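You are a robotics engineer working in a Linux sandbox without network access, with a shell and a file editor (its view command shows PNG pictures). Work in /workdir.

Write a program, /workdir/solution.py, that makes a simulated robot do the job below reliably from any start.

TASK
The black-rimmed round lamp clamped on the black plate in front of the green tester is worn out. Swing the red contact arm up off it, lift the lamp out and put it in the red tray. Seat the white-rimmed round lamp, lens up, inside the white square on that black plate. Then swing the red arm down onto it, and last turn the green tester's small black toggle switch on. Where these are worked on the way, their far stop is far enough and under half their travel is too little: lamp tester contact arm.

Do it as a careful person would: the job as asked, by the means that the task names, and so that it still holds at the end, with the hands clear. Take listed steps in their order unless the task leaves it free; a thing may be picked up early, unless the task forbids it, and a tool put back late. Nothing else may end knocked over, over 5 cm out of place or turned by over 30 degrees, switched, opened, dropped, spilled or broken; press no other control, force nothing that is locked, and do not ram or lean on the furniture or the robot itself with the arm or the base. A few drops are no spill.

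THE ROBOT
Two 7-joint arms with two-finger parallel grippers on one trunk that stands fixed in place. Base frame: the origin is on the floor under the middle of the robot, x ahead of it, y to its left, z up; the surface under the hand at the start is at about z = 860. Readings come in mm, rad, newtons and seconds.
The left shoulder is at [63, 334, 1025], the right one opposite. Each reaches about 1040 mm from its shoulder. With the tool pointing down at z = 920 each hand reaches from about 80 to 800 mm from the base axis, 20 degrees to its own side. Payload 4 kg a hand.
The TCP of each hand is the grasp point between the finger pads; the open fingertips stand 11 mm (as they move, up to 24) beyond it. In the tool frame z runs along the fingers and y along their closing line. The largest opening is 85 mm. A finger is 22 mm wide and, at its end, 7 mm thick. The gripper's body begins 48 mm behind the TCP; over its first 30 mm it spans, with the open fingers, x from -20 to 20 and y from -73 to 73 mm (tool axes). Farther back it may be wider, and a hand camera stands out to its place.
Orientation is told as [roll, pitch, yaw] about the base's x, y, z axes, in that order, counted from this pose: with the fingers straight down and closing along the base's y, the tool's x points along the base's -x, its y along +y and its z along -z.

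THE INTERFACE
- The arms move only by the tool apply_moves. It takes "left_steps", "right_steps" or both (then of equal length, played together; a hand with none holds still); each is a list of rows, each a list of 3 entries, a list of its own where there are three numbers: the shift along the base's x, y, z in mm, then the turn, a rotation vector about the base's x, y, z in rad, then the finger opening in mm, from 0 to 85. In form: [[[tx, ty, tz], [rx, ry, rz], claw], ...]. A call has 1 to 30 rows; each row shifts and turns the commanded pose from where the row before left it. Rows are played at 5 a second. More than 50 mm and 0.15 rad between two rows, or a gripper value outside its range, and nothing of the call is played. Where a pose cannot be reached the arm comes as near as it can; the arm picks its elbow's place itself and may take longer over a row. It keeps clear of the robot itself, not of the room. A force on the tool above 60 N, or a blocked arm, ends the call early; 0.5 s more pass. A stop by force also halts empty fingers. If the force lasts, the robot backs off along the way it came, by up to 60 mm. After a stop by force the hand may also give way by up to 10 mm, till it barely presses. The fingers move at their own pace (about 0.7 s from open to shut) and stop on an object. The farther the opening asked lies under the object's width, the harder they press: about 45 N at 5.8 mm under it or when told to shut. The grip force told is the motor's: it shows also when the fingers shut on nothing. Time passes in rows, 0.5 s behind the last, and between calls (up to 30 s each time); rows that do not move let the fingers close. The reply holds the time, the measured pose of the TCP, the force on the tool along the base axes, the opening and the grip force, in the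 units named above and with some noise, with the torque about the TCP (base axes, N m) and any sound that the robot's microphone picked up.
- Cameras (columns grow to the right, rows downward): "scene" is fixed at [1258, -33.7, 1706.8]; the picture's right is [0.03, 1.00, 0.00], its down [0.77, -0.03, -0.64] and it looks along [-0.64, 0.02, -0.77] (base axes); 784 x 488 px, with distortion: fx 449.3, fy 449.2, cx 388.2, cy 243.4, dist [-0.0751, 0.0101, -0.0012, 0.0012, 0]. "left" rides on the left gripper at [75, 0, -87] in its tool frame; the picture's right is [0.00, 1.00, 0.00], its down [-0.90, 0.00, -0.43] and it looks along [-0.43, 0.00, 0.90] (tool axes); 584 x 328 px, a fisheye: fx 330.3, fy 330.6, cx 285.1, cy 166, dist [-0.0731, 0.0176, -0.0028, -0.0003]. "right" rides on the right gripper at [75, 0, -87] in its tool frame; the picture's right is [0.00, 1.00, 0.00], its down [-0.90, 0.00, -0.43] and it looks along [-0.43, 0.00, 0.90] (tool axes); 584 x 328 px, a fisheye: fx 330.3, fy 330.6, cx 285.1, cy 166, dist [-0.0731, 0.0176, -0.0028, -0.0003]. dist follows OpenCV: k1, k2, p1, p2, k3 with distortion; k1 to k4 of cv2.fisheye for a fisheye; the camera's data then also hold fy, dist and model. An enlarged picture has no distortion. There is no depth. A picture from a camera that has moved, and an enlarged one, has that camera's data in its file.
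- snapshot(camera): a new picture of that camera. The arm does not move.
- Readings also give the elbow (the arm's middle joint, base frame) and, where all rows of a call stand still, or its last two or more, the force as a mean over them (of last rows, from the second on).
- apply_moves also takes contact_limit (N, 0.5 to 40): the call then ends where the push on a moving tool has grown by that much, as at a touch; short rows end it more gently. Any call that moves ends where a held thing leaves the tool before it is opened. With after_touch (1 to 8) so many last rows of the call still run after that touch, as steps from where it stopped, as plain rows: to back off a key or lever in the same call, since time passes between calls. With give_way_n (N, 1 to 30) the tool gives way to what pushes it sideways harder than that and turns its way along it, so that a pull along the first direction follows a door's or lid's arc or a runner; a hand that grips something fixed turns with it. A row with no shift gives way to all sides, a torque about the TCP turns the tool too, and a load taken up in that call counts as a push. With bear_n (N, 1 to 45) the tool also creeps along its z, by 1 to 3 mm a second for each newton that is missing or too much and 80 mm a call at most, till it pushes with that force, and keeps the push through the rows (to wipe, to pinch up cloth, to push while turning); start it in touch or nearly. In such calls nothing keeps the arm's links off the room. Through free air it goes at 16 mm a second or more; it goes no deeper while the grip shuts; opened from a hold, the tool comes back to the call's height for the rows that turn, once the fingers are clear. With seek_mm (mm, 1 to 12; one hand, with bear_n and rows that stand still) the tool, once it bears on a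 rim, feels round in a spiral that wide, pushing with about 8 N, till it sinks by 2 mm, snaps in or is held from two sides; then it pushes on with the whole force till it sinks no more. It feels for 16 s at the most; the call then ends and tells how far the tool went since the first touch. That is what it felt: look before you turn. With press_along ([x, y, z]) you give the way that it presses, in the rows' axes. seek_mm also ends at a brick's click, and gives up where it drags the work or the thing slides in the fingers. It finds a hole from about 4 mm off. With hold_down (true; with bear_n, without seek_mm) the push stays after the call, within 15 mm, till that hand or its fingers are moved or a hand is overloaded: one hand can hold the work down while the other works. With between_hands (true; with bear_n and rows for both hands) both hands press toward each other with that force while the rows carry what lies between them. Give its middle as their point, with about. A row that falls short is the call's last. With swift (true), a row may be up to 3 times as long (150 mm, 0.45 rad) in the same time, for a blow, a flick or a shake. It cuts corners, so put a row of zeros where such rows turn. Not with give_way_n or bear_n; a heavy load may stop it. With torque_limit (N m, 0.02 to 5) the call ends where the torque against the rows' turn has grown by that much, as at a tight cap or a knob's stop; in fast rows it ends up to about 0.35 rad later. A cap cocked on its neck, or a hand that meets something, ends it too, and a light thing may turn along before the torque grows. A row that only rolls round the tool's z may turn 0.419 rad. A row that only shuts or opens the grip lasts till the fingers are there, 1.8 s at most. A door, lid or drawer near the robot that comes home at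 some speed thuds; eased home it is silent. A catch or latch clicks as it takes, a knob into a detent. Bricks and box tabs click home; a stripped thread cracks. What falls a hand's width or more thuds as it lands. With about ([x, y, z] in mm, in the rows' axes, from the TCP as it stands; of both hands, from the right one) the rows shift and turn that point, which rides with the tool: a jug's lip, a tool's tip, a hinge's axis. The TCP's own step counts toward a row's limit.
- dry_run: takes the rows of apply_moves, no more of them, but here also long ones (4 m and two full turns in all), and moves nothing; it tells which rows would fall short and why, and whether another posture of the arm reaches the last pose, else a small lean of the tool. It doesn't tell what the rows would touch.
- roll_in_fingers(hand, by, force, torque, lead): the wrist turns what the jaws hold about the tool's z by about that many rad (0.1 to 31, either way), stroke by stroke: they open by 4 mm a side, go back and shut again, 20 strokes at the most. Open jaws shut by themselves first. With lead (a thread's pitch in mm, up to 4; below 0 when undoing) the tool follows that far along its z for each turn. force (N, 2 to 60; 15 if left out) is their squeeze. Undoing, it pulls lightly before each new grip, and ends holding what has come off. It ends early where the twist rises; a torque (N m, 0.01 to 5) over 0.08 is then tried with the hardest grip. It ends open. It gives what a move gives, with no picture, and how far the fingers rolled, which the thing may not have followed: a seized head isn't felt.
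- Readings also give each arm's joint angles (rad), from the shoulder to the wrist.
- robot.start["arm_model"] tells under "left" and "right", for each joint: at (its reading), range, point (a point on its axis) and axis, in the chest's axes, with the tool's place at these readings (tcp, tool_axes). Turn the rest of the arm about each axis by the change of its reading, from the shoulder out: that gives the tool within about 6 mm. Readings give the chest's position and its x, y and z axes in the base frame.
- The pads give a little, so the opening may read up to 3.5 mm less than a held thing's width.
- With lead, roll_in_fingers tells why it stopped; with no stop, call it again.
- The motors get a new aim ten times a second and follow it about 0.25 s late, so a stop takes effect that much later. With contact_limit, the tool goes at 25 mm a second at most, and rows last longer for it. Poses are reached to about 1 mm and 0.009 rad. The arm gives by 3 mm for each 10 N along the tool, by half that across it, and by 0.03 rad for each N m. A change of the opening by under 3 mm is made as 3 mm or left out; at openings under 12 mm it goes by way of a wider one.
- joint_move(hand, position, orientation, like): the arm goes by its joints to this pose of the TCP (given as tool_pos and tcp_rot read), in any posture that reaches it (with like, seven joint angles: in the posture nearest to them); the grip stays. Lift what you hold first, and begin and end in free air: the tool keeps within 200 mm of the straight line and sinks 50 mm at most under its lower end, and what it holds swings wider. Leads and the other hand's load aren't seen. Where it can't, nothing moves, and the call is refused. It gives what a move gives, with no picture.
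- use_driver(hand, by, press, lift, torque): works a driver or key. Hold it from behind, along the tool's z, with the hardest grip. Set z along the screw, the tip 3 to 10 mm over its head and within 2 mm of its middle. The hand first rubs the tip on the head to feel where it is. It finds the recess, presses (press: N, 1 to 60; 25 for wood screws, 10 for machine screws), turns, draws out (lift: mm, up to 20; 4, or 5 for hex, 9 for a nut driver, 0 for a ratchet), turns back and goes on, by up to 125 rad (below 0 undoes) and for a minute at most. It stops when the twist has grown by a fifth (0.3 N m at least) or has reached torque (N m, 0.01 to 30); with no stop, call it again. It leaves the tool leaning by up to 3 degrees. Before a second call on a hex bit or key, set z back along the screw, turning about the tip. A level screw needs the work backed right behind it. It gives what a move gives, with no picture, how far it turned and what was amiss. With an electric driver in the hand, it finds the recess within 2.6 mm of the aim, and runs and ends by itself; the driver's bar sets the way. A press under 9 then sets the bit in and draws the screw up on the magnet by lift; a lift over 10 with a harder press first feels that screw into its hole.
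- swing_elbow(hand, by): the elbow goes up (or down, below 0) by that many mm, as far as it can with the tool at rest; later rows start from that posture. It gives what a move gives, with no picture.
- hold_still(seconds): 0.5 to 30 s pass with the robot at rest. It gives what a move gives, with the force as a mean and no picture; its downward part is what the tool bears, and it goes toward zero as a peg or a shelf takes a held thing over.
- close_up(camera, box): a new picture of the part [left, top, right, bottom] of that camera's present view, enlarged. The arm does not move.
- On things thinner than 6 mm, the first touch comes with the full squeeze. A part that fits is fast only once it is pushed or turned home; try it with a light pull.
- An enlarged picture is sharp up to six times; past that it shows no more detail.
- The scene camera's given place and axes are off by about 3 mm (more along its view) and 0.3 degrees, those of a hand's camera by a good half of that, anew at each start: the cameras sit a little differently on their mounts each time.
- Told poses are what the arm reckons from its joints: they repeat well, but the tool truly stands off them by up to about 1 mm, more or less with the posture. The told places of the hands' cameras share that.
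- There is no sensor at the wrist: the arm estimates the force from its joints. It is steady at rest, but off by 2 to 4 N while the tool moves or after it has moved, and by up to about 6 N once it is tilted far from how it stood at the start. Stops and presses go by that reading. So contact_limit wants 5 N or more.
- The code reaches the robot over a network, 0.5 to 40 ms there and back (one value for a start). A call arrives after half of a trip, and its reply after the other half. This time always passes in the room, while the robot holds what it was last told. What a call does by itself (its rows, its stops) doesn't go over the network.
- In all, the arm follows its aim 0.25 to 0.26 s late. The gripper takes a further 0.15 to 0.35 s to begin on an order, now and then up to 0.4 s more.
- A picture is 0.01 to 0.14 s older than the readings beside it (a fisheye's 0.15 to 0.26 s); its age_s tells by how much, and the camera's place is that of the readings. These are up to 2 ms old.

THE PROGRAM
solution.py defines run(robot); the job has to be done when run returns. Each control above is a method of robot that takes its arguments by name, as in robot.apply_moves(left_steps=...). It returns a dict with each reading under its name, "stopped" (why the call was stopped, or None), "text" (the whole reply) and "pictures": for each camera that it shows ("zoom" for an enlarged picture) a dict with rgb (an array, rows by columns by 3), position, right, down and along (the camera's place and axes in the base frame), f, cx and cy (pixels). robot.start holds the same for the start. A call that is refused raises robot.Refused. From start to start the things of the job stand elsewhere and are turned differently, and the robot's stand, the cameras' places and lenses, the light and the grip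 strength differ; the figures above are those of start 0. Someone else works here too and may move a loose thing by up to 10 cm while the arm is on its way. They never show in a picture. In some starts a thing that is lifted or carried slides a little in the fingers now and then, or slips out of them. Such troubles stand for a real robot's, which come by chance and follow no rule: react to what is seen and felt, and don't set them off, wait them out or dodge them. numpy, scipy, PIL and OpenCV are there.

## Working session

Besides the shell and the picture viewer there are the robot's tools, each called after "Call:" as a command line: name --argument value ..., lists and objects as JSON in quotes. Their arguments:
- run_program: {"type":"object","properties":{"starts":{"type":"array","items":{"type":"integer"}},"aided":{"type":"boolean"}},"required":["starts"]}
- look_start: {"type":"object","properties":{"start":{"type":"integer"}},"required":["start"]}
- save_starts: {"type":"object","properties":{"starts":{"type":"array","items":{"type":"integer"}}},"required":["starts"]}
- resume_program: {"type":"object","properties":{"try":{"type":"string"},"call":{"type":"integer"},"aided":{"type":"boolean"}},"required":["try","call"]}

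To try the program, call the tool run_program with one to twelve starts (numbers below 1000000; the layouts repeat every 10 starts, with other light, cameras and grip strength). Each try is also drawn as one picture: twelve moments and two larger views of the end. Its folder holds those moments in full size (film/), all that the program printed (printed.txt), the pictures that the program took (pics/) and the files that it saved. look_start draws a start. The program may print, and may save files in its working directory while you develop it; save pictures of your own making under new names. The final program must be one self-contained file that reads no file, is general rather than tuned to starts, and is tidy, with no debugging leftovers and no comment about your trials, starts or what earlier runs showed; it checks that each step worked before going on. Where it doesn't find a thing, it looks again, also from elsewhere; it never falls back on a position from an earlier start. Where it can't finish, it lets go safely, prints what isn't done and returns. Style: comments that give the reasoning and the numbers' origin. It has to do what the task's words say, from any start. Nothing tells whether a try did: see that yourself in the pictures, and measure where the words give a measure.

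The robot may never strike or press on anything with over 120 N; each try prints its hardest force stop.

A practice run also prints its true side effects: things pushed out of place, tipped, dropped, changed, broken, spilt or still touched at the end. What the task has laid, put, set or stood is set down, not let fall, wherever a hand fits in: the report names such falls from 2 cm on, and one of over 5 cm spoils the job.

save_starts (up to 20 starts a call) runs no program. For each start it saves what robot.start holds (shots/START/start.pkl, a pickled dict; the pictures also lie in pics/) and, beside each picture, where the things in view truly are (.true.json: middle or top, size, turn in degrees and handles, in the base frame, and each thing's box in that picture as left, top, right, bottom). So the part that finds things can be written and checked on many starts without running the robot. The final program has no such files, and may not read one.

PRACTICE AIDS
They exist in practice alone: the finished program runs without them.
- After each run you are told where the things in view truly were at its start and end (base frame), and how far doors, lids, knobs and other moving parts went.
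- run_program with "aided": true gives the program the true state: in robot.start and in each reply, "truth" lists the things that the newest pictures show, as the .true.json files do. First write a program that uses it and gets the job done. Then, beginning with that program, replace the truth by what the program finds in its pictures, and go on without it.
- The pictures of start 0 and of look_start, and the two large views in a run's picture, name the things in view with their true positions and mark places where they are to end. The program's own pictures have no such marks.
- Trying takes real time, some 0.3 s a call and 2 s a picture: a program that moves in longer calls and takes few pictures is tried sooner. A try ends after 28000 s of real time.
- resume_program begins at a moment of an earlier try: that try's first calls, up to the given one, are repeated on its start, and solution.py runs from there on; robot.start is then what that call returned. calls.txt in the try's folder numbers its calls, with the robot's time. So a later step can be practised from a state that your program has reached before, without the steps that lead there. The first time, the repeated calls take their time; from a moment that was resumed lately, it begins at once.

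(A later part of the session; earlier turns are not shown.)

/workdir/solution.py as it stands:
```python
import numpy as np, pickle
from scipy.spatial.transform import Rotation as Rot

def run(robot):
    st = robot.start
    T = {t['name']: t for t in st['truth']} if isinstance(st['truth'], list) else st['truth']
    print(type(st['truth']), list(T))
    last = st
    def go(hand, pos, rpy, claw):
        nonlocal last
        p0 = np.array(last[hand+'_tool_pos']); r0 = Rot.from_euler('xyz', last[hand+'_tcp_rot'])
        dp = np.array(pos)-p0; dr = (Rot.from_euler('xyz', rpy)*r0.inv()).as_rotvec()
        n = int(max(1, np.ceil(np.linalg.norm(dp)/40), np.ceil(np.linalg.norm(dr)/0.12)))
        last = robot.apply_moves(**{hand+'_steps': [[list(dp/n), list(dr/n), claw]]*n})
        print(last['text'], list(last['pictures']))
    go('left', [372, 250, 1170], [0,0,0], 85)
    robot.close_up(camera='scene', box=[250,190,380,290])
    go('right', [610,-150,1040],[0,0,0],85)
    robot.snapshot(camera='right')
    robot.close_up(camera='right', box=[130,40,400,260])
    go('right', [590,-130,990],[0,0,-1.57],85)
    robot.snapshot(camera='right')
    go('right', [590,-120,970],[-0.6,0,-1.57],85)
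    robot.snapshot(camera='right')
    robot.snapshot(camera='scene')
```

Call:
run_program --starts '[0]' --aided true

```text
start 0: the program ran to its end; ended at 9 s after 10 calls; force stops 0; side effects: none; picture: runs/002_start0/film.png
truly, at the start (base frame, mm): lamp tester contact arm middle [536.0, -175.0, 911.0], turned to 88.0 degrees (shut 0.0, open 88.0); puck lamp middle [590.0, -175.0, 883.0], turned 180.0 degrees; reject tray middle [931.0, 94.0, 875.0], turned -20.0 degrees; puck lamp middle [616.0, 64.0, 865.0], turned 3.0 degrees; lamp tester nest top [590.0, -175.0, 878.0], turned 180.0 degrees; lamp tester switch middle [640.0, -250.0, 923.0], turned to -25.0 degrees (shut -25.0, open 25.0); pass tray middle [420.0, 53.0, 875.0], turned 180.0 degrees; lamp tester dial middle [494.0, -254.0, 920.0], turned to 0.0 degrees (shut 0.0, open 180.0)
truly, at the end (base frame, mm): lamp tester contact arm middle [536.0, -175.0, 911.0], turned to 88.0 degrees (shut 0.0, open 88.0); puck lamp middle [590.0, -175.0, 883.0], turned 180.0 degrees; reject tray middle [931.0, 94.0, 875.0], turned -20.0 degrees; puck lamp middle [616.0, 64.0, 865.0], turned 3.0 degrees; lamp tester nest top [590.0, -175.0, 878.0], turned 180.0 degrees; lamp tester switch middle [640.0, -250.0, 923.0], turned to -25.0 degrees (shut -25.0, open 25.0); lamp tester dial middle [494.0, -254.0, 920.0], turned to 0.0 degrees (shut 0.0, open 180.0); fuse test key middle [830.0, -225.0, 927.0], slid to -0.0 (shut 0.0, open 5.0); pass tray middle [420.0, 53.0, 875.0], turned 180.0 degrees; fuse middle [820.0, -15.0, 862.0], turned 172.0 degrees; fuse middle [880.0, -27.0, 862.0], turned -166.0 degrees; fuse middle [940.0, -15.0, 862.0], turned 178.0 degrees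; fuse middle [1000.0, -27.0, 862.0], turned -175.0 degrees
truly, parts that move: lamp tester contact arm turns from 0 (shut) to 88 (open) degrees: 88 at the start, 88 to 88 on the way, 88 at the end; lamp tester switch turns from -25 (shut) to 25 (open) degrees: -25 at the start, -25 to -25 on the way, -25 at the end; lamp tester dial turns from 0 (shut) to 180 (open) degrees: 0 at the start, 0 to 0 on the way, 0 at the end; fuse test key slides from 0 (shut) to 5 (open) mm: -0 at the start, -0 to -0 on the way, -0 at the end
.0, 1.0, 0.0], [0.0, 0.0, 1.0]] []
t: 4.6
left_tool_pos: [372.8, 249.1, 1169.9]
left_tcp_rot: [0.0, -0.002, 0.0]
left_wrist_force: [-0.1, -1.7, 0.7]
left_ft_torque: [0.3, 0.05, -0.08]
left_grip_width: 85.1
left_grasp_force: 0.1
left_joint angles: [0.379, 0.021, 0.134, 1.442, -0.002, 1.677, 2.897]
left_elbow: [71.0, 331.9, 1445.1]
right_tool_pos: [610.9, -151.0, 1040.7]
right_tcp_rot: [0.0, 0.005, 0.0]
right_wrist_force: [-1.8, 0.0, 0.9]
right_ft_torque: [0.09, -0.27, 0.0]
right_grip_width: 85.1
right_grasp_force: 0.1
right_joint angles: [0.534, 0.709, 0.538, 0.901, -0.34, 1.609, 3.021]
right_elbow: [301.0, -195.0, 1342.0]
right joints allow a turn about the tool's z of: [6.283, 0.0]
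chest position: [-0.1, -0.1, 1025.0]
chest axes: [[1.0, 0.0, 0.0001], [0.0, 1.0, 0.0], [-0.0001, 0.0, 1.0]] []
t: 8.0
left_tool_pos: [373.0, 249.1, 1169.8]
left_tcp_rot: [0.0, -0.002, 0.0]
left_wrist_force: [-1.1, -1.8, 1.6]
left_ft_torque: [0.34, -0.08, -0.1]
left_grip_width: 85.1
left_grasp_force: 0.0
left_joint angles: [0.379, 0.021, 0.134, 1.442, -0.003, 1.677, 2.897]
left_elbow: [71.0, 331.0, 1445.1]
right_tool_pos: [589.7, -129.3, 989.9]
right_tcp_rot: [-0.003, -0.004, -1.574]
right_wrist_force: [-0.6, 0.5, 2.3]
right_ft_torque: [-0.05, -0.06, 0.01]
right_grip_width: 85.1
right_grasp_force: 0.1
right_joint angles: [0.764, 0.763, 0.887, 1.114, -0.562, 1.501, 1.573]
right_elbow: [277.1, -132.1, 1325.9]
right joints allow a turn about the tool's z of: [4.887, -1.745]
chest position: [-0.0, -0.1, 1025.0]
chest axes: [[1.0, 0.0, 0.0], [0.0, 1.0, 0.0], [0.0, 0.0, 1.0]] []
t: 9.5
left_tool_pos: [373.0, 249.1, 1169.8]
left_tcp_rot: [0.0, -0.002, 0.0]
left_wrist_force: [-2.0, -0.6, 1.2]
left_ft_torque: [0.25, -0.22, -0.16]
left_grip_width: 85.1
left_grasp_force: 0.1
left_joint angles: [0.379, 0.021, 0.134, 1.442, -0.003, 1.677, 2.897]
left_elbow: [71.0, 331.0, 1445.1]
right_tool_pos: [589.5, -123.4, 977.1]
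right_tcp_rot: [-0.374, -0.003, -1.569]
right_wrist_force: [-0.4, -0.8, 1.4]
right_ft_torque: [0.15, -0.18, -0.01]
right_grip_width: 85.1
right_grasp_force: 0.0
right_joint angles: [0.422, 1.045, 0.539, 0.469, -0.536, 2.049, 1.365]
right_elbow: [395.9, -186.0, 1233.0]
right hand out of reach, approached as far as the arm can: row 4 (row 4: joint 6 at its end (1 is at the shoulder); short by 4.0 mm and 0.105 rad)
right joints allow a turn about the tool's z of: [4.363, -1.745]
chest position: [-0.0, -0.1, 1025.0]
chest axes: [[1.0, 0.0, 0.0], [0.0, 1.0, 0.0], [0.0, 0.0, 1.0]] []
```

```bash
cd /workdir; ls -R runs/002_start0; cat runs/002_start0/calls.txt; head -30 runs/002_start0/printed.txt; cat runs/002_start0/pics/*zoom*.json
```

```text
runs/002_start0:
calls.txt
film
film.png
pics
printed.txt
solution.py

runs/002_start0/film:
00_0s.png
01_0s.png
02_8s.png
03_8s.png
04_8s.png
05_8s.png
06_9s.png
07_9s.png
08_9s.png
09_9s.png
10_9s.png
11_9s.png

runs/002_start0/pics:
000_left.json
000_left.png
000_right.json
000_right.png
000_scene.json
000_scene.png
002_zoom.json
002_zoom.png
004_right.json
004_right.png
005_zoom.json
005_zoom.png
008_right.json
008_right.png
010_right.json
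010_right.png
011_scene.json
011_scene.png
1 2.3 s apply_moves
2 2.3 s close_up
3 4.6 s apply_moves
4 4.6 s snapshot
5 4.6 s close_up
6 8.0 s apply_moves
7 8.0 s snapshot
8 9.5 s apply_moves
9 9.5 s snapshot
10 9.5 s snapshot
<class 'list'> ['lamp tester contact arm', 'puck lamp', 'reject tray', 'lamp tester nest', 'lamp tester switch', 'pass tray', 'lamp tester dial']
t: 2.3
left_tool_pos: [372.9, 249.0, 1169.7]
left_tcp_rot: [0.0, 0.0, 0.0]
left_wrist_force: [0.5, -2.1, -0.1]
left_ft_torque: [0.38, 0.11, -0.09]
left_grip_width: 85.1
left_grasp_force: 0.1
left_joint angles: [0.379, 0.021, 0.134, 1.442, -0.003, 1.679, 2.897]
left_elbow: [71.2, 331.2, 1445.1]
right_tool_pos: [316.8, -201.6, 1211.2]
right_tcp_rot: [0.0, 0.002, 0.0]
right_wrist_force: [-0.1, 0.0, 0.0]
right_ft_torque: [-0.03, -0.03, -0.03]
right_grip_width: 85.1
right_grasp_force: 0.0
right_joint angles: [1.573, -0.124, 0.96, 1.393, 0.103, 1.82, 2.552]
right_elbow: [67.7, -377.0, 1442.8]
left joints allow a turn about the tool's z of: [0.175, -5.934]
chest position: [-0.0, -0.1, 1025.0]
chest axes: [[1.0, 0.0, 0.0], [0.0, 1.0, 0.0], [0.0, 0.0, 1.0]] []
t: 4.6
left_tool_pos: [372.8, 249.1, 1169.9]
left_tcp_rot: [0.0, -0.002, 0.0]
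left_wrist_force: [-0.1, -1.7, 0.7]
left_ft_torque: [0.3, 0.05, -0.08]
left_grip_width: 85.1
left_grasp_force: 0.1
left_joint angles: [0.379, 0.021, 0.134, 1.442, -0.002, 1.677, 2.897]
left_elbow: [71.0, 331.9, 1445.1]
{"position": [1258.0, -33.7, 1706.8], "right": [0.0339, 0.9994, 0.0], "down": [0.7709, -0.0261, -0.6365], "along": [-0.6361, 0.0216, -0.7713], "f": 2173.7, "cx": 749.2, "cy": 260.4, "age_s": 0.1}{"position": [535.5, -150.6, 1128.3], "right": [0.0005, 1.0, -0.0018], "down": [0.9049, 0.0004, 0.4256], "along": [0.4256, -0.0018, -0.9049], "f": 617.2, "cx": 342.2, "cy": 330.4, "age_s": 0.202}
```

View /workdir/runs/002_start0/pics/002_zoom.png

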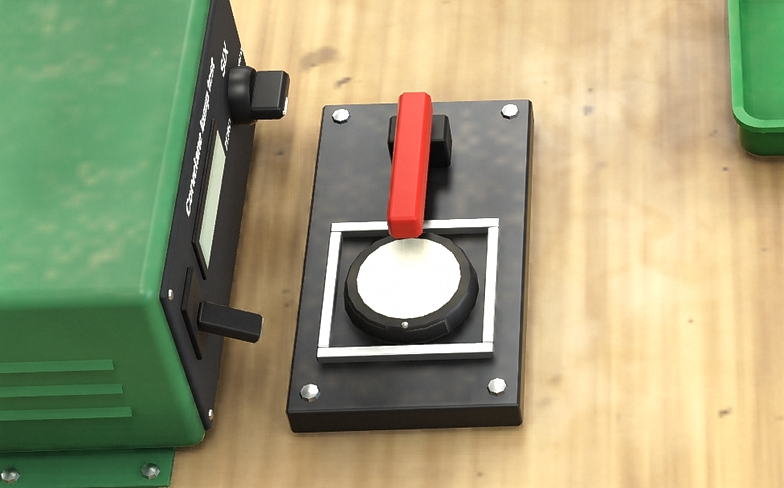

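View /workdir/runs/002_start0/pics/005_zoom.png

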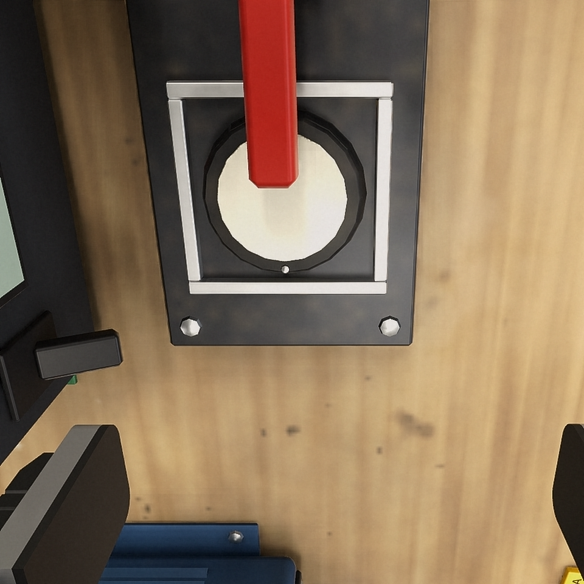

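```bash
cd /workdir; python3 -c "
import cv2, numpy as np
ims=[cv2.resize(cv2.imread(f'runs/002_start0/pics/{n}_right.png'),None,fx=1.5,fy=1.5,interpolation=cv2.INTER_CUBIC) for n in ['004','008','010']]
cv2.imwrite('w/a.png',np.vstack(ims))"
```

```text
(no output)
```

View /workdir/w/a.png

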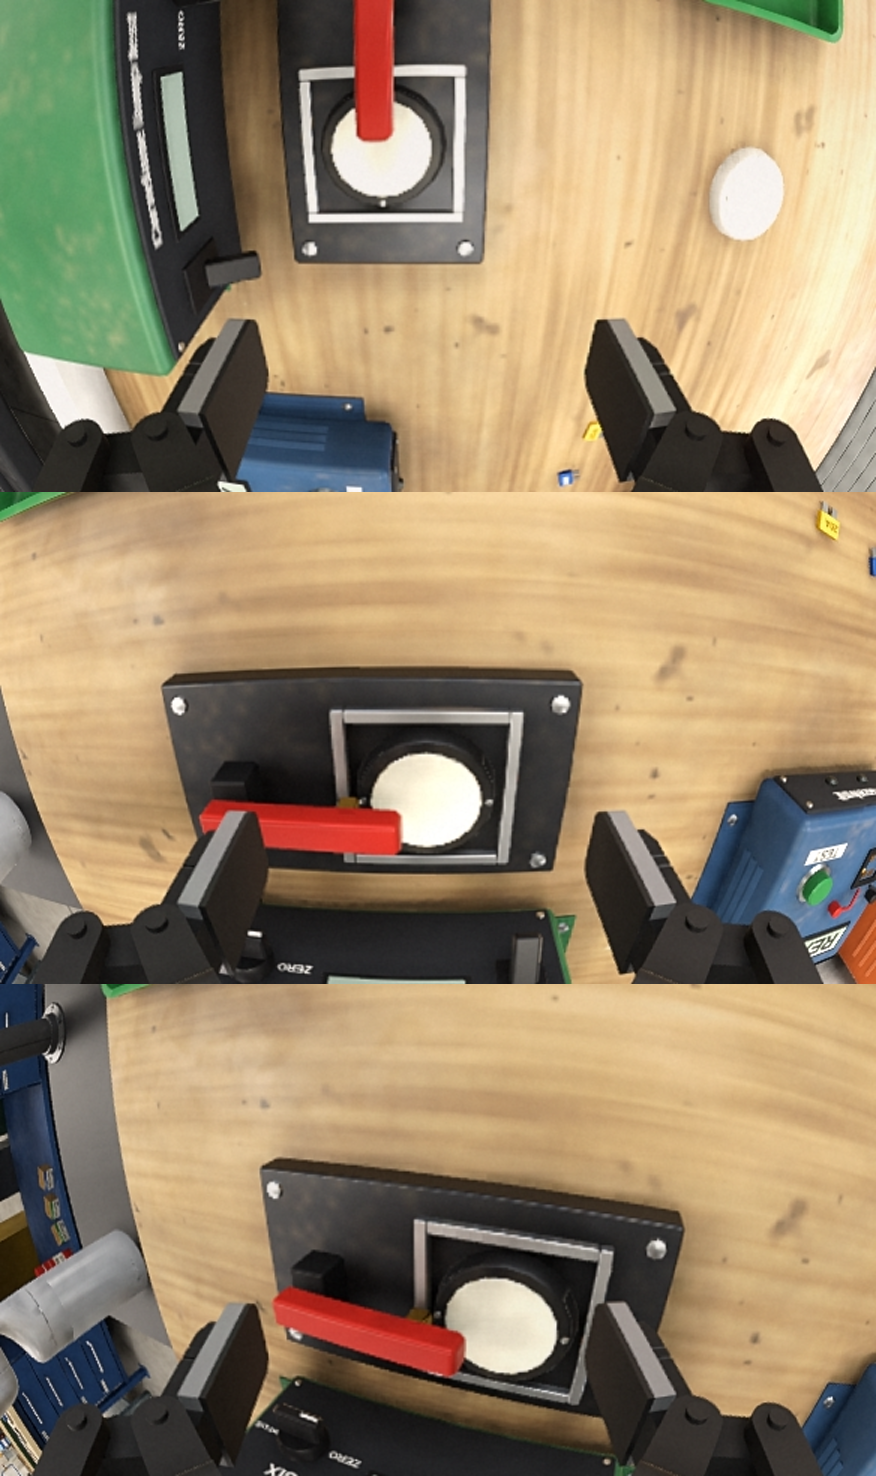

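View /workdir/runs/002_start0/film.png

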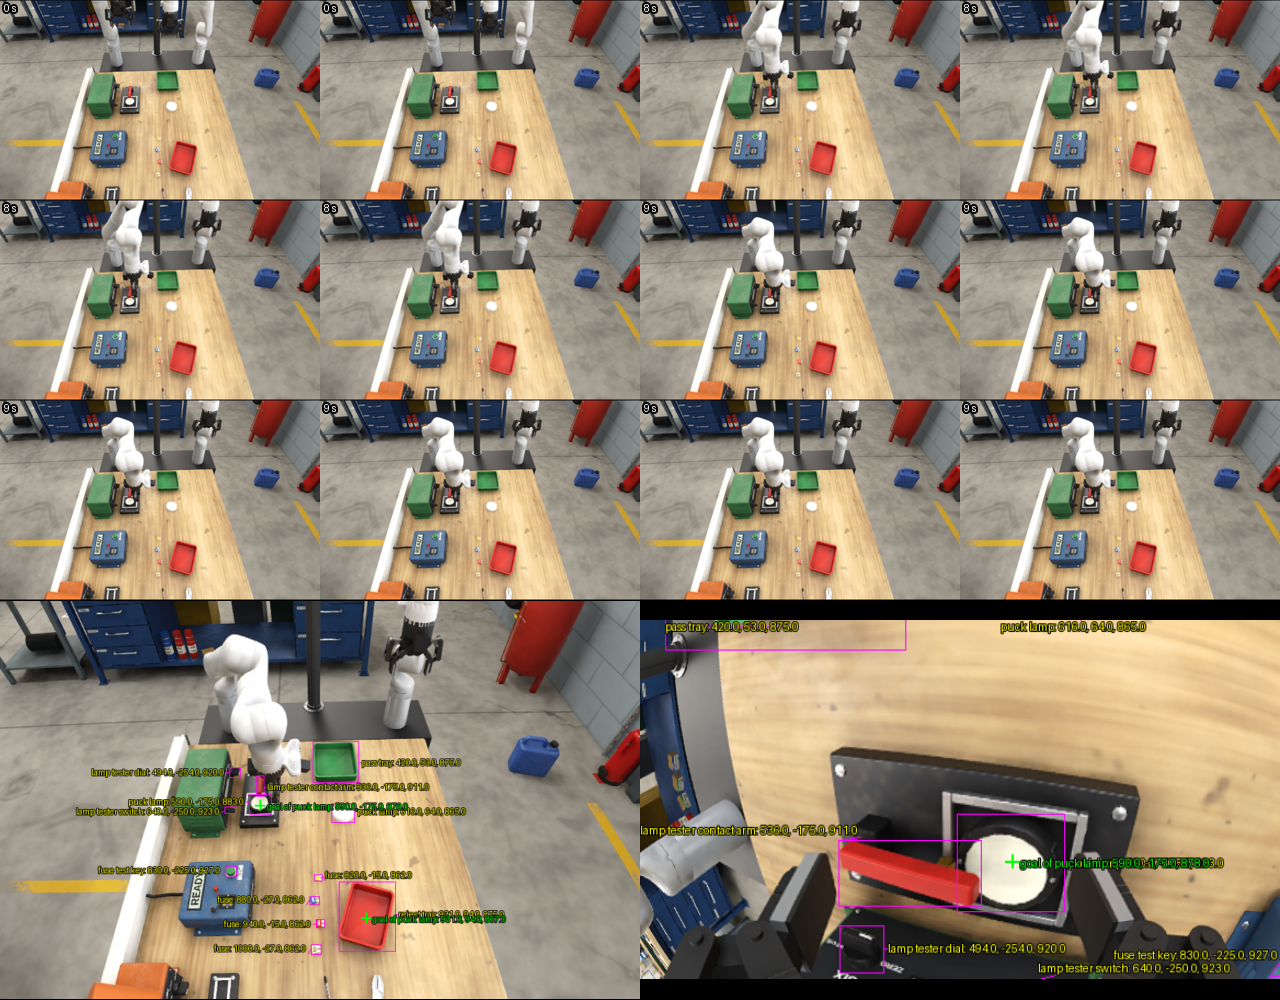

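```bash
cd /workdir; cat > w/base.py <<'EOF'
import numpy as np, pickle, cv2
from scipy.spatial.transform import Rotation as Rot
R0 = np.diag([-1.0, 1.0, -1.0])
def tool_axes(az, tilt):
    ca, sa, ct, st = np.cos(az), np.sin(az), np.cos(tilt), np.sin(tilt)
    x = np.array([ct*ca, ct*sa, st]); z = np.array([st*ca, st*sa, -ct])
    return np.column_stack([x, np.cross(z, x), z])
def wrap(a): return (a+np.pi) % (2*np.pi) - np.pi
class Hand:
    def __init__(s, robot, name, shared):
        s.robot, s.name, s.sh = robot, name, shared
        s.claw = 85.
        s.sign = 1 if name=='right' else -1
        s.shoulder = np.array([60., -330*s.sign, 1025])
    @property
    def pos(s): return np.array(s.sh['last'][s.name+'_tool_pos'], float)
    @property
    def R(s): return Rot.from_euler('xyz', s.sh['last'][s.name+'_tcp_rot']).as_matrix() @ R0
    @property
    def force(s): return np.array(s.sh['last'][s.name+'_wrist_force'])
    def att(s):
        R = s.R
        az = np.arctan2(R[1,1], R[0,1]) + np.pi/2
        return az, np.arctan2(R[2,0], -R[2,2])
    def rep(s, tag=''):
        r = s.sh['last']; n = s.name
        extra = [l for l in r['text'].split('\n') if not l.startswith(('t:','left_','right_','chest')) and 'joints allow' not in l]
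        print(tag, n, 't', r['t'], s.pos, np.round(np.degrees(s.att()),1), 'F', r[n+'_wrist_force'], 'T', r[n+'_ft_torque'], 'w', r[n+'_grip_width'], r[n+'_grasp_force'], 'q', r[n+'_joint angles'], r['stopped'], extra)
    def play(s, poses, claw=None, tag='', **kw):
        if claw is not None: s.claw = claw
        p, R = s.pos, s.R
        rows = []
        for q, Q in poses:
            rows.append([[float(v) for v in q-p], [float(v) for v in Rot.from_matrix(Q@R.T).as_rotvec()], float(s.claw)])
            p, R = q, Q
        for i in range(0, len(rows), 30):
            s.sh['last'] = s.robot.apply_moves(**{s.name+'_steps': rows[i:i+30]}, **kw)
            s.rep(tag)
            if s.sh['last']['stopped']: break
        return s.sh['last']
    def go(s, pos, az=None, tilt=None, claw=None, step=40, tag='', **kw):
        pos = np.array(pos, float); p0 = s.pos
        a0, t0 = s.att()
        if az is None: az = a0
        if tilt is None: tilt = t0
        rad = lambda p: np.arctan2(p[1]-s.shoulder[1], p[0]-s.shoulder[0])
        q7 = s.sh['last'][s.name+'_joint angles'][6]
        ref = rad(p0) + s.sign*q7
        a0 = ref + wrap(a0-ref)
        a1 = rad(pos) + wrap(az-rad(pos))
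        n = int(max(1, np.ceil(np.linalg.norm(pos-p0)/step), np.ceil(np.hypot(a1-a0, tilt-t0)/0.13)))
        return s.play([(p0+(pos-p0)*u, tool_axes(a0+(a1-a0)*u, t0+(tilt-t0)*u)) for u in np.arange(1,n+1)/n], claw, tag, **kw)
    def grip(s, claw, tag='grip'):
        s.claw = claw
        s.sh['last'] = s.robot.apply_moves(**{s.name+'_steps': [[[0,0,0],[0,0,0],float(claw)]]*2})
        s.rep(tag)
EOF
cat > w/e2.py <<'EOF'
D=np.radians
def run(robot):
    sh={'last':robot.start}
    L,R=Hand(robot,'left',sh),Hand(robot,'right',sh)
    T={t['name']:t for t in robot.start['truth']}
    N=np.array(T['lamp tester nest']['top']); P=np.array(T['lamp tester contact arm']['pivot'])
    L.go([400,280,1150],D(-45),D(20))
    R.go(N+[-10,0,200],0,0,claw=40)
    robot.snapshot(camera='right')
    R.go(P+[62,0,60],0,0,claw=40)
    robot.snapshot(camera='right')
    R.go(P+[62,0,14],0,0,claw=40,step=10,contact_limit=8)
    robot.snapshot(camera='right')
    R.grip(13)
    robot.snapshot(camera='right')
    for a0,a1 in [(0,20),(20,45),(45,70),(70,88)]:
        poses=[]
        for a in D(np.linspace(a0,a1,6)[1:]):
            poses.append((P+[62*np.cos(a+D(2)),0,62*np.sin(a+D(2))+12], tool_axes(0,0)))
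        R.play(poses,tag='swing')
    robot.snapshot(camera='right')
    R.grip(40)
    R.go(R.pos+[0,0,70])
    robot.snapshot(camera='right')
    R.go([330,-330,1180],0,0)
    robot.close_up(camera='scene', box=[250,190,380,290])
    L.go(N+[0,120,90],D(-90),D(40))
    robot.snapshot(camera='left')
    L.go(N+[0,110,30],D(-90),D(65))
    robot.snapshot(camera='left')
    robot.close_up(camera='left', box=[170,40,400,260])
    L.go(N+[0,60,70],D(-90),D(40))
    robot.snapshot(camera='left')
    robot.close_up(camera='scene', box=[250,170,420,290])
EOF
cat w/base.py w/e2.py > solution.py
python3 -c "
import pickle
for s in range(10):
    d=pickle.load(open(f'shots/{s}/start.pkl','rb'))
    print(s,d['left_joint angles'],d['right_joint angles'],d['left_tcp_rot'],d['right_tcp_rot'])
"
```

```text
0 [0.707, 0.25, -0.016, 1.178, 0.003, 1.712, 2.421] [1.573, -0.124, 0.96, 1.393, 0.103, 1.82, 2.552] [0.0, -0.002, 0.0] [0.0, 0.002, 0.0]
1 [0.728, 0.251, 0.024, 1.107, -0.007, 1.784, 2.436] [1.953, -0.4, 1.241, 1.515, 0.382, 1.749, 2.475] [0.0, 0.0, -0.001] [0.0, 0.0, -0.002]
2 [0.042, 0.26, -0.499, 1.464, 0.126, 1.449, 2.599] [-0.494, 0.229, -1.04, 1.353, 0.197, 1.667, 2.625] [0.0, 0.0, 0.0] [0.001, -0.002, -0.002]
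3 [0.155, 0.325, -0.473, 1.381, 0.147, 1.473, 2.522] [0.391, 0.024, -0.14, 1.421, 0.003, 1.693, 2.608] [0.0, 0.002, -0.002] [0.002, -0.003, -0.004]
4 [0.278, 0.372, -0.419, 1.168, 0.148, 1.63, 2.48] [0.559, -0.037, 0.084, 1.401, 0.003, 1.777, 2.667] [0.0, -0.002, 0.0] [0.0, 0.0, 0.0]
5 [0.695, 0.162, 0.061, 1.297, -0.009, 1.682, 2.505] [2.096, -0.422, 1.262, 1.347, 0.426, 1.901, 2.426] [0.002, 0.0, 0.0] [0.0, 0.0, -0.002]
6 [0.344, 0.393, -0.346, 1.264, 0.131, 1.504, 2.468] [2.011, -0.438, 1.241, 1.529, 0.421, 1.749, 2.417] [0.0, -0.002, 0.0] [0.0, 0.0, -0.002]
7 [0.696, 0.164, 0.07, 1.239, -0.012, 1.74, 2.51] [0.531, 0.007, 0.03, 1.319, -0.002, 1.815, 2.639] [0.0, -0.001, 0.0] [0.0, 0.0, -0.002]
8 [0.031, 0.328, -0.621, 1.401, 0.19, 1.471, 2.496] [2.21, -0.307, 1.548, 1.398, 0.314, 1.744, 2.534] [0.0, -0.002, -0.002] [-0.004, 0.0, 0.0]
9 [0.215, 0.34, -0.45, 1.192, 0.147, 1.639, 2.51] [2.049, -0.48, 1.232, 1.566, 0.456, 1.73, 2.363] [0.0, 0.0, 0.0] [0.0, 0.0, -0.002]
```

Call:
run_program --starts '[0]' --aided true

```text
start 0: the program ran to its end; ended at 32 s after 27 calls; force stops 0; side effects: none; picture: runs/003_start0/film.png
truly, at the start (base frame, mm): lamp tester contact arm middle [536.0, -175.0, 911.0], turned to 88.0 degrees (shut 0.0, open 88.0); puck lamp middle [590.0, -175.0, 883.0], turned 180.0 degrees; reject tray middle [931.0, 94.0, 875.0], turned -20.0 degrees; puck lamp middle [616.0, 64.0, 865.0], turned 3.0 degrees; lamp tester nest top [590.0, -175.0, 878.0], turned 180.0 degrees; lamp tester switch middle [640.0, -250.0, 923.0], turned to -25.0 degrees (shut -25.0, open 25.0); pass tray middle [420.0, 53.0, 875.0], turned 180.0 degrees; lamp tester dial middle [494.0, -254.0, 920.0], turned to 0.0 degrees (shut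 0.0, open 180.0)
truly, at the end (base frame, mm): lamp tester contact arm middle [501.0, -175.0, 946.0], turned to 0.0 degrees (shut 0.0, open 88.0); puck lamp middle [590.0, -175.0, 883.0], turned 180.0 degrees; reject tray middle [931.0, 94.0, 875.0], turned -20.0 degrees; puck lamp middle [616.0, 64.0, 865.0], turned 3.0 degrees; lamp tester nest top [590.0, -175.0, 878.0], turned 180.0 degrees; lamp tester switch middle [640.0, -250.0, 923.0], turned to -25.0 degrees (shut -25.0, open 25.0); lamp tester dial middle [494.0, -254.0, 920.0], turned to 0.0 degrees (shut 0.0, open 180.0); pass tray middle [420.0, 53.0, 875.0], turned 180.0 degrees; fuse middle [820.0, -15.0, 862.0], turned 172.0 degrees; fuse test key middle [830.0, -225.0, 927.0], slid to -0.0 (shut 0.0, open 5.0); fuse middle [880.0, -27.0, 862.0], turned -166.0 degrees; fuse middle [940.0, -15.0, 862.0], turned 178.0 degrees; fuse middle [1000.0, -27.0, 862.0], turned -175.0 degrees
truly, parts that move: lamp tester contact arm turns from 0 (shut) to 88 (open) degrees: 88 at the start, -0 to 88 on the way, 0 at the end; lamp tester switch turns from -25 (shut) to 25 (open) degrees: -25 at the start, -25 to -25 on the way, -25 at the end; lamp tester dial turns from 0 (shut) to 180 (open) degrees: 0 at the start, 0 to 0 on the way, 0 at the end; fuse test key slides from 0 (shut) to 5 (open) mm: -0 at the start, -0 to -0 on the way, -0 at the end
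 left t 4.3 [ 400.8  280.4 1151.1] [-45.1  20.1] F [1.1, -0.6, 0.5] T [0.14, 0.19, -0.25] w 85.1 0.1 q [0.288, -0.127, 0.332, 1.695, -0.223, 1.337, 0.859] None []
 right t 9.8 [ 579.4 -174.  1078. ] [ 0.2 -0.2] F [-1.6, -0.2, 0.8] T [-0.01, -0.14, 0.14] w 40.3 0.0 q [0.812, 0.82, 1.403, 0.993, -0.841, 1.847, 0.223] None []
 right t 11.0 [ 562.5 -175.2  970.6] [-0.3  0.3] F [-1.0, 0.8, 0.3] T [0.0, -0.13, -0.09] w 40.3 0.1 q [0.934, 0.89, 1.396, 1.358, -0.88, 1.569, 0.356] None []
 right t 13.3 [ 561.6 -174.7  924. ] [-0.   0.2] F [-0.8, 0.1, 1.7] T [-0.01, -0.09, 0.18] w 40.3 0.0 q [0.942, 0.946, 1.365, 1.438, -0.922, 1.48, 0.4] None []
grip right t 15.4 [ 561.6 -174.3  924. ] [-0.   0.2] F [-0.6, 2.4, 1.6] T [0.09, -0.15, 0.13] w 15.8 17.3 q [0.942, 0.946, 1.363, 1.438, -0.923, 1.48, 0.398] None []
swing right t 16.9 [ 560.7 -174.5  941.6] [0.1 0.3] F [5.9, 3.1, -6.9] T [0.09, -0.34, 0.0] w 15.8 16.8 q [0.946, 0.918, 1.372, 1.417, -0.897, 1.504, 0.382] None []
swing right t 18.4 [ 543.1 -174.6  969.7] [0.1 0.5] F [8.3, 5.2, -4.7] T [0.18, -0.38, -0.12] w 15.8 19.0 q [0.993, 0.866, 1.419, 1.436, -0.859, 1.538, 0.379] None []
swing right t 19.9 [ 519.  -174.5  981.1] [ 0.1 -0.2] F [8.4, 5.2, -3.3] T [0.07, -0.34, -0.13] w 15.8 19.4 q [1.049, 0.824, 1.445, 1.485, -0.815, 1.541, 0.375] None []
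swing right t 21.4 [ 506.6 -174.5  984.8] [0.1 0.8] F [24.6, 7.5, -5.4] T [0.2, -0.67, -0.14] w 15.8 19.9 q [1.103, 0.805, 1.485, 1.541, -0.808, 1.517, 0.389] None []
grip right t 23.7 [ 506.6 -174.4  984.8] [-0.  1.] F [-0.2, 0.0, 1.3] T [0.03, -0.15, -0.05] w 39.6 0.1 q [1.103, 0.803, 1.482, 1.543, -0.808, 1.511, 0.387] None []
 right t 24.6 [ 496.  -177.7 1055.4] [ 0.  -0.7] F [-1.7, 0.0, -0.3] T [-0.19, -0.25, -0.02] w 39.6 0.1 q [1.093, 0.726, 1.524, 1.384, -0.721, 1.689, 0.319] None []
 right t 26.6 [ 330.6 -329.6 1179.6] [-0.1  0.2] F [-0.1, 0.0, 0.7] T [0.12, -0.06, -0.06] w 39.6 0.1 q [1.602, 0.38, 2.224, 1.548, -0.312, 1.819, 0.576] None []
 left t 29.3 [590.  -56.2 967.7] [-89.6  40.1] F [1.4, -2.9, 1.1] T [0.28, 0.16, -0.14] w 85.1 0.0 q [0.349, 0.719, 0.021, 1.302, -0.81, 1.019, 1.637] None []
 left t 30.7 [589.9 -64.1 908.7] [270.  65.] F [1.7, 0.5, 1.3] T [-0.17, 0.18, -0.2] w 85.1 0.2 q [0.047, 0.953, -0.284, 1.496, -1.25, 0.939, 2.297] None []
 left t 32.1 [ 590.5 -114.5  947.8] [-90.   39.7] F [1.1, -1.7, 0.1] T [0.15, 0.13, -0.11] w 85.1 0.0 q [0.449, 0.792, 0.028, 1.22, -0.806, 0.969, 1.56] None []
```

```bash
cd /workdir; ls runs/003_start0/pics/*.png; cat > w/mont.py <<'EOF'
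import sys, cv2, numpy as np, os
cols=int(sys.argv[1]); W=int(sys.argv[2]); ims=[]
for f in sys.argv[3:]:
    im=cv2.imread(f); im=cv2.resize(im,(W,int(im.shape[0]*W/im.shape[1])),interpolation=cv2.INTER_CUBIC if W>im.shape[1] else cv2.INTER_AREA)
    cv2.putText(im,os.path.basename(f)[:-4],(5,15),0,0.5,(255,0,255),1); ims.append(im)
rows=[]
for i in range(0,len(ims),cols):
    r=ims[i:i+cols]; H=max(x.shape[0] for x in r)
    r=[np.pad(x,((0,H-x.shape[0]),(0,0),(0,0))) for x in r]+[np.zeros((H,W,3),np.uint8)]*(cols-len(r))
    rows.append(np.hstack(r))
cv2.imwrite('/workdir/w/a.png',np.vstack(rows))
EOF
python3 w/mont.py 2 760 $(ls runs/003_start0/pics/*_{left,right}.png | grep -v 000_ | sort | sed -n '1p;3,9p')
```

```text
runs/003_start0/pics/000_left.png
runs/003_start0/pics/000_right.png
runs/003_start0/pics/000_scene.png
runs/003_start0/pics/004_right.png
runs/003_start0/pics/006_right.png
runs/003_start0/pics/008_right.png
runs/003_start0/pics/011_right.png
runs/003_start0/pics/017_right.png
runs/003_start0/pics/020_right.png
runs/003_start0/pics/023_zoom.png
runs/003_start0/pics/025_left.png
runs/003_start0/pics/027_left.png
runs/003_start0/pics/028_zoom.png
runs/003_start0/pics/031_left.png
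runs/003_start0/pics/032_zoom.png
```

View /workdir/w/a.png

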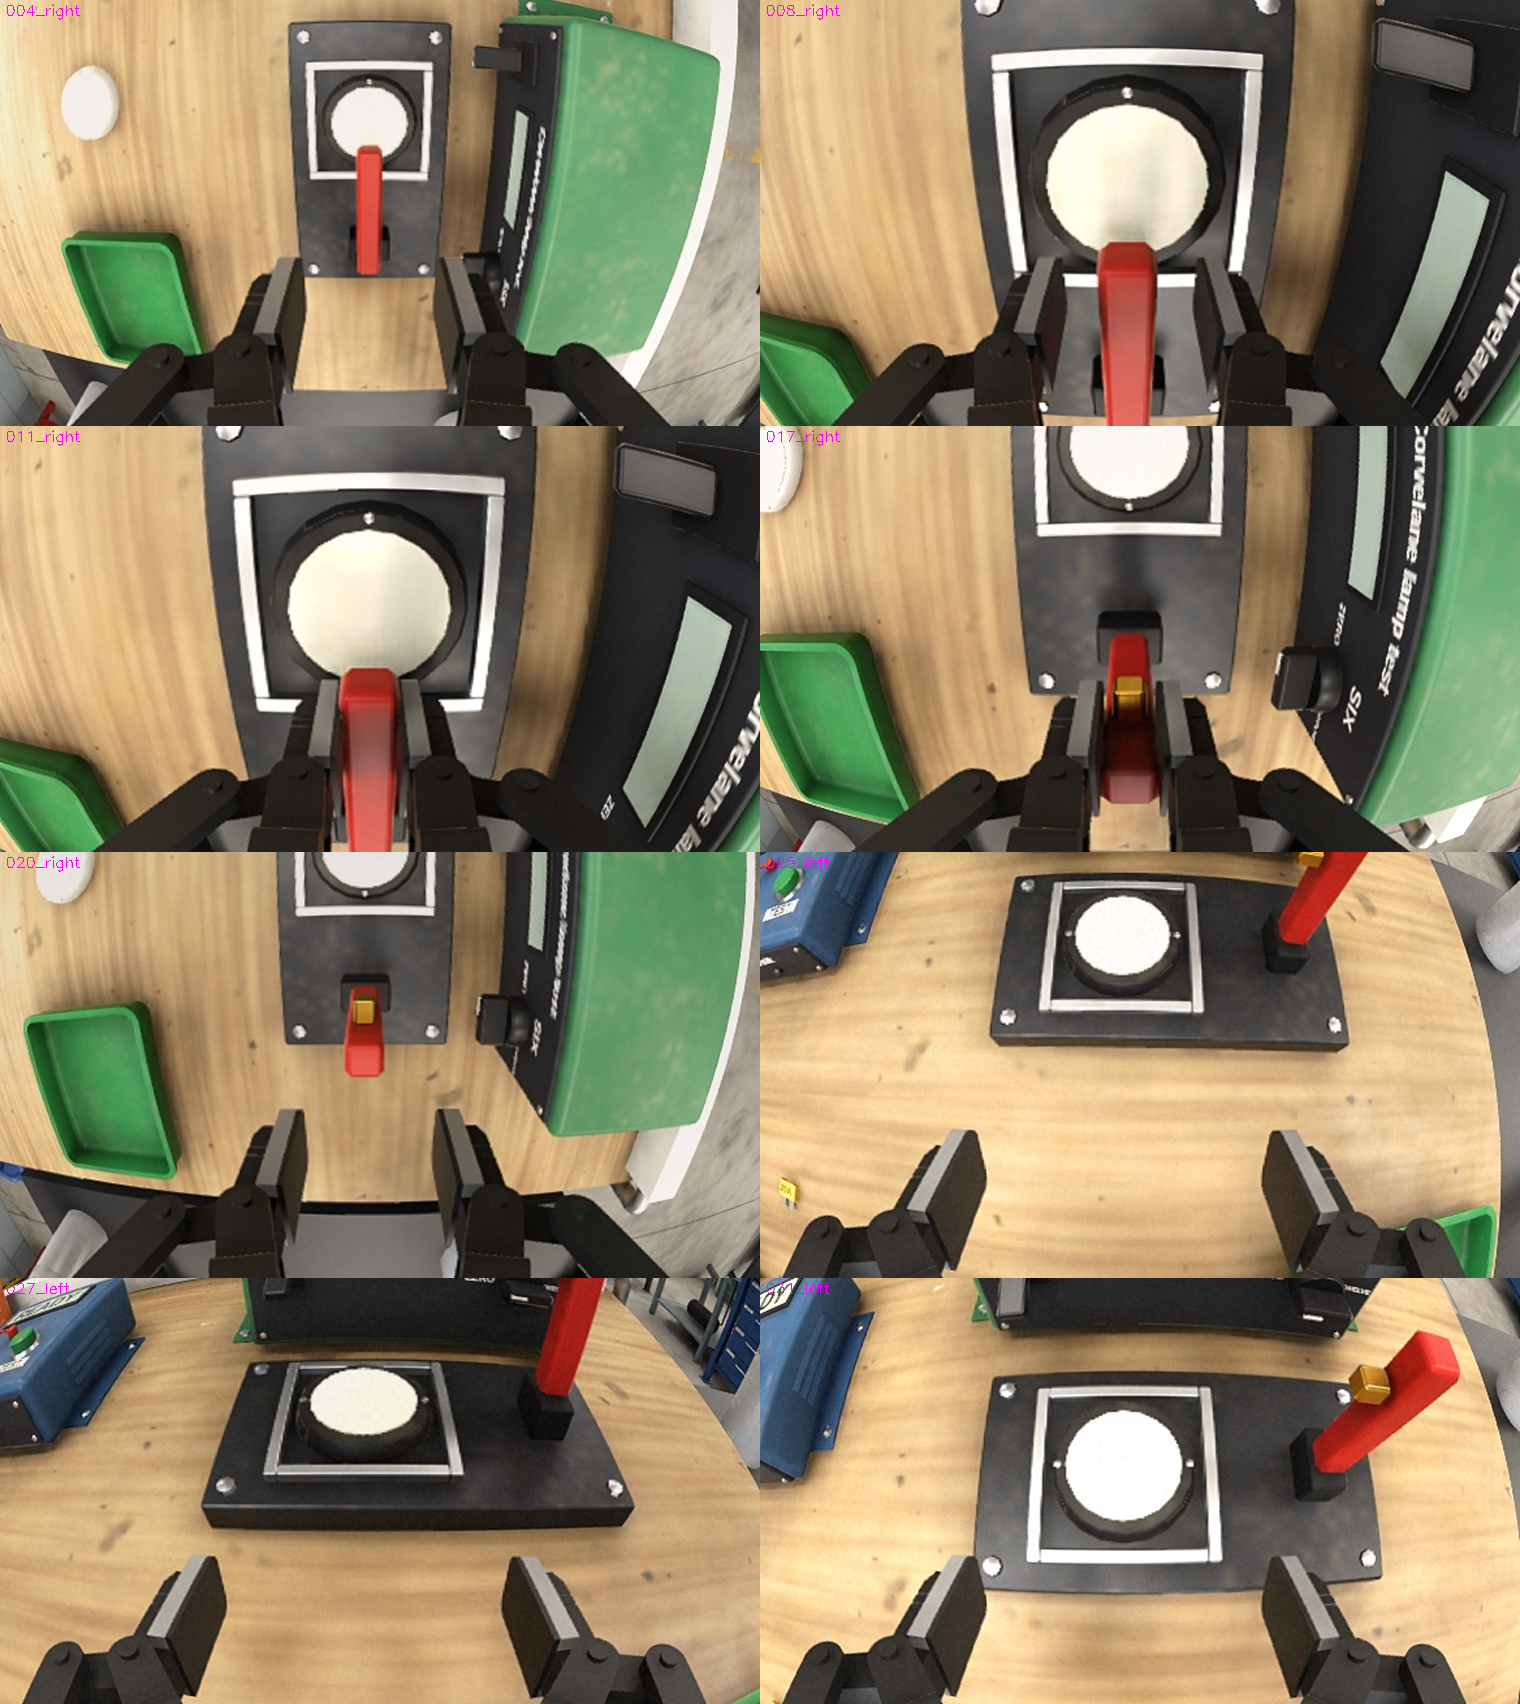

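```bash
cd /workdir; python3 w/mont.py 2 784 runs/003_start0/pics/{028_zoom,032_zoom}.png
```

```text
(no output)
```

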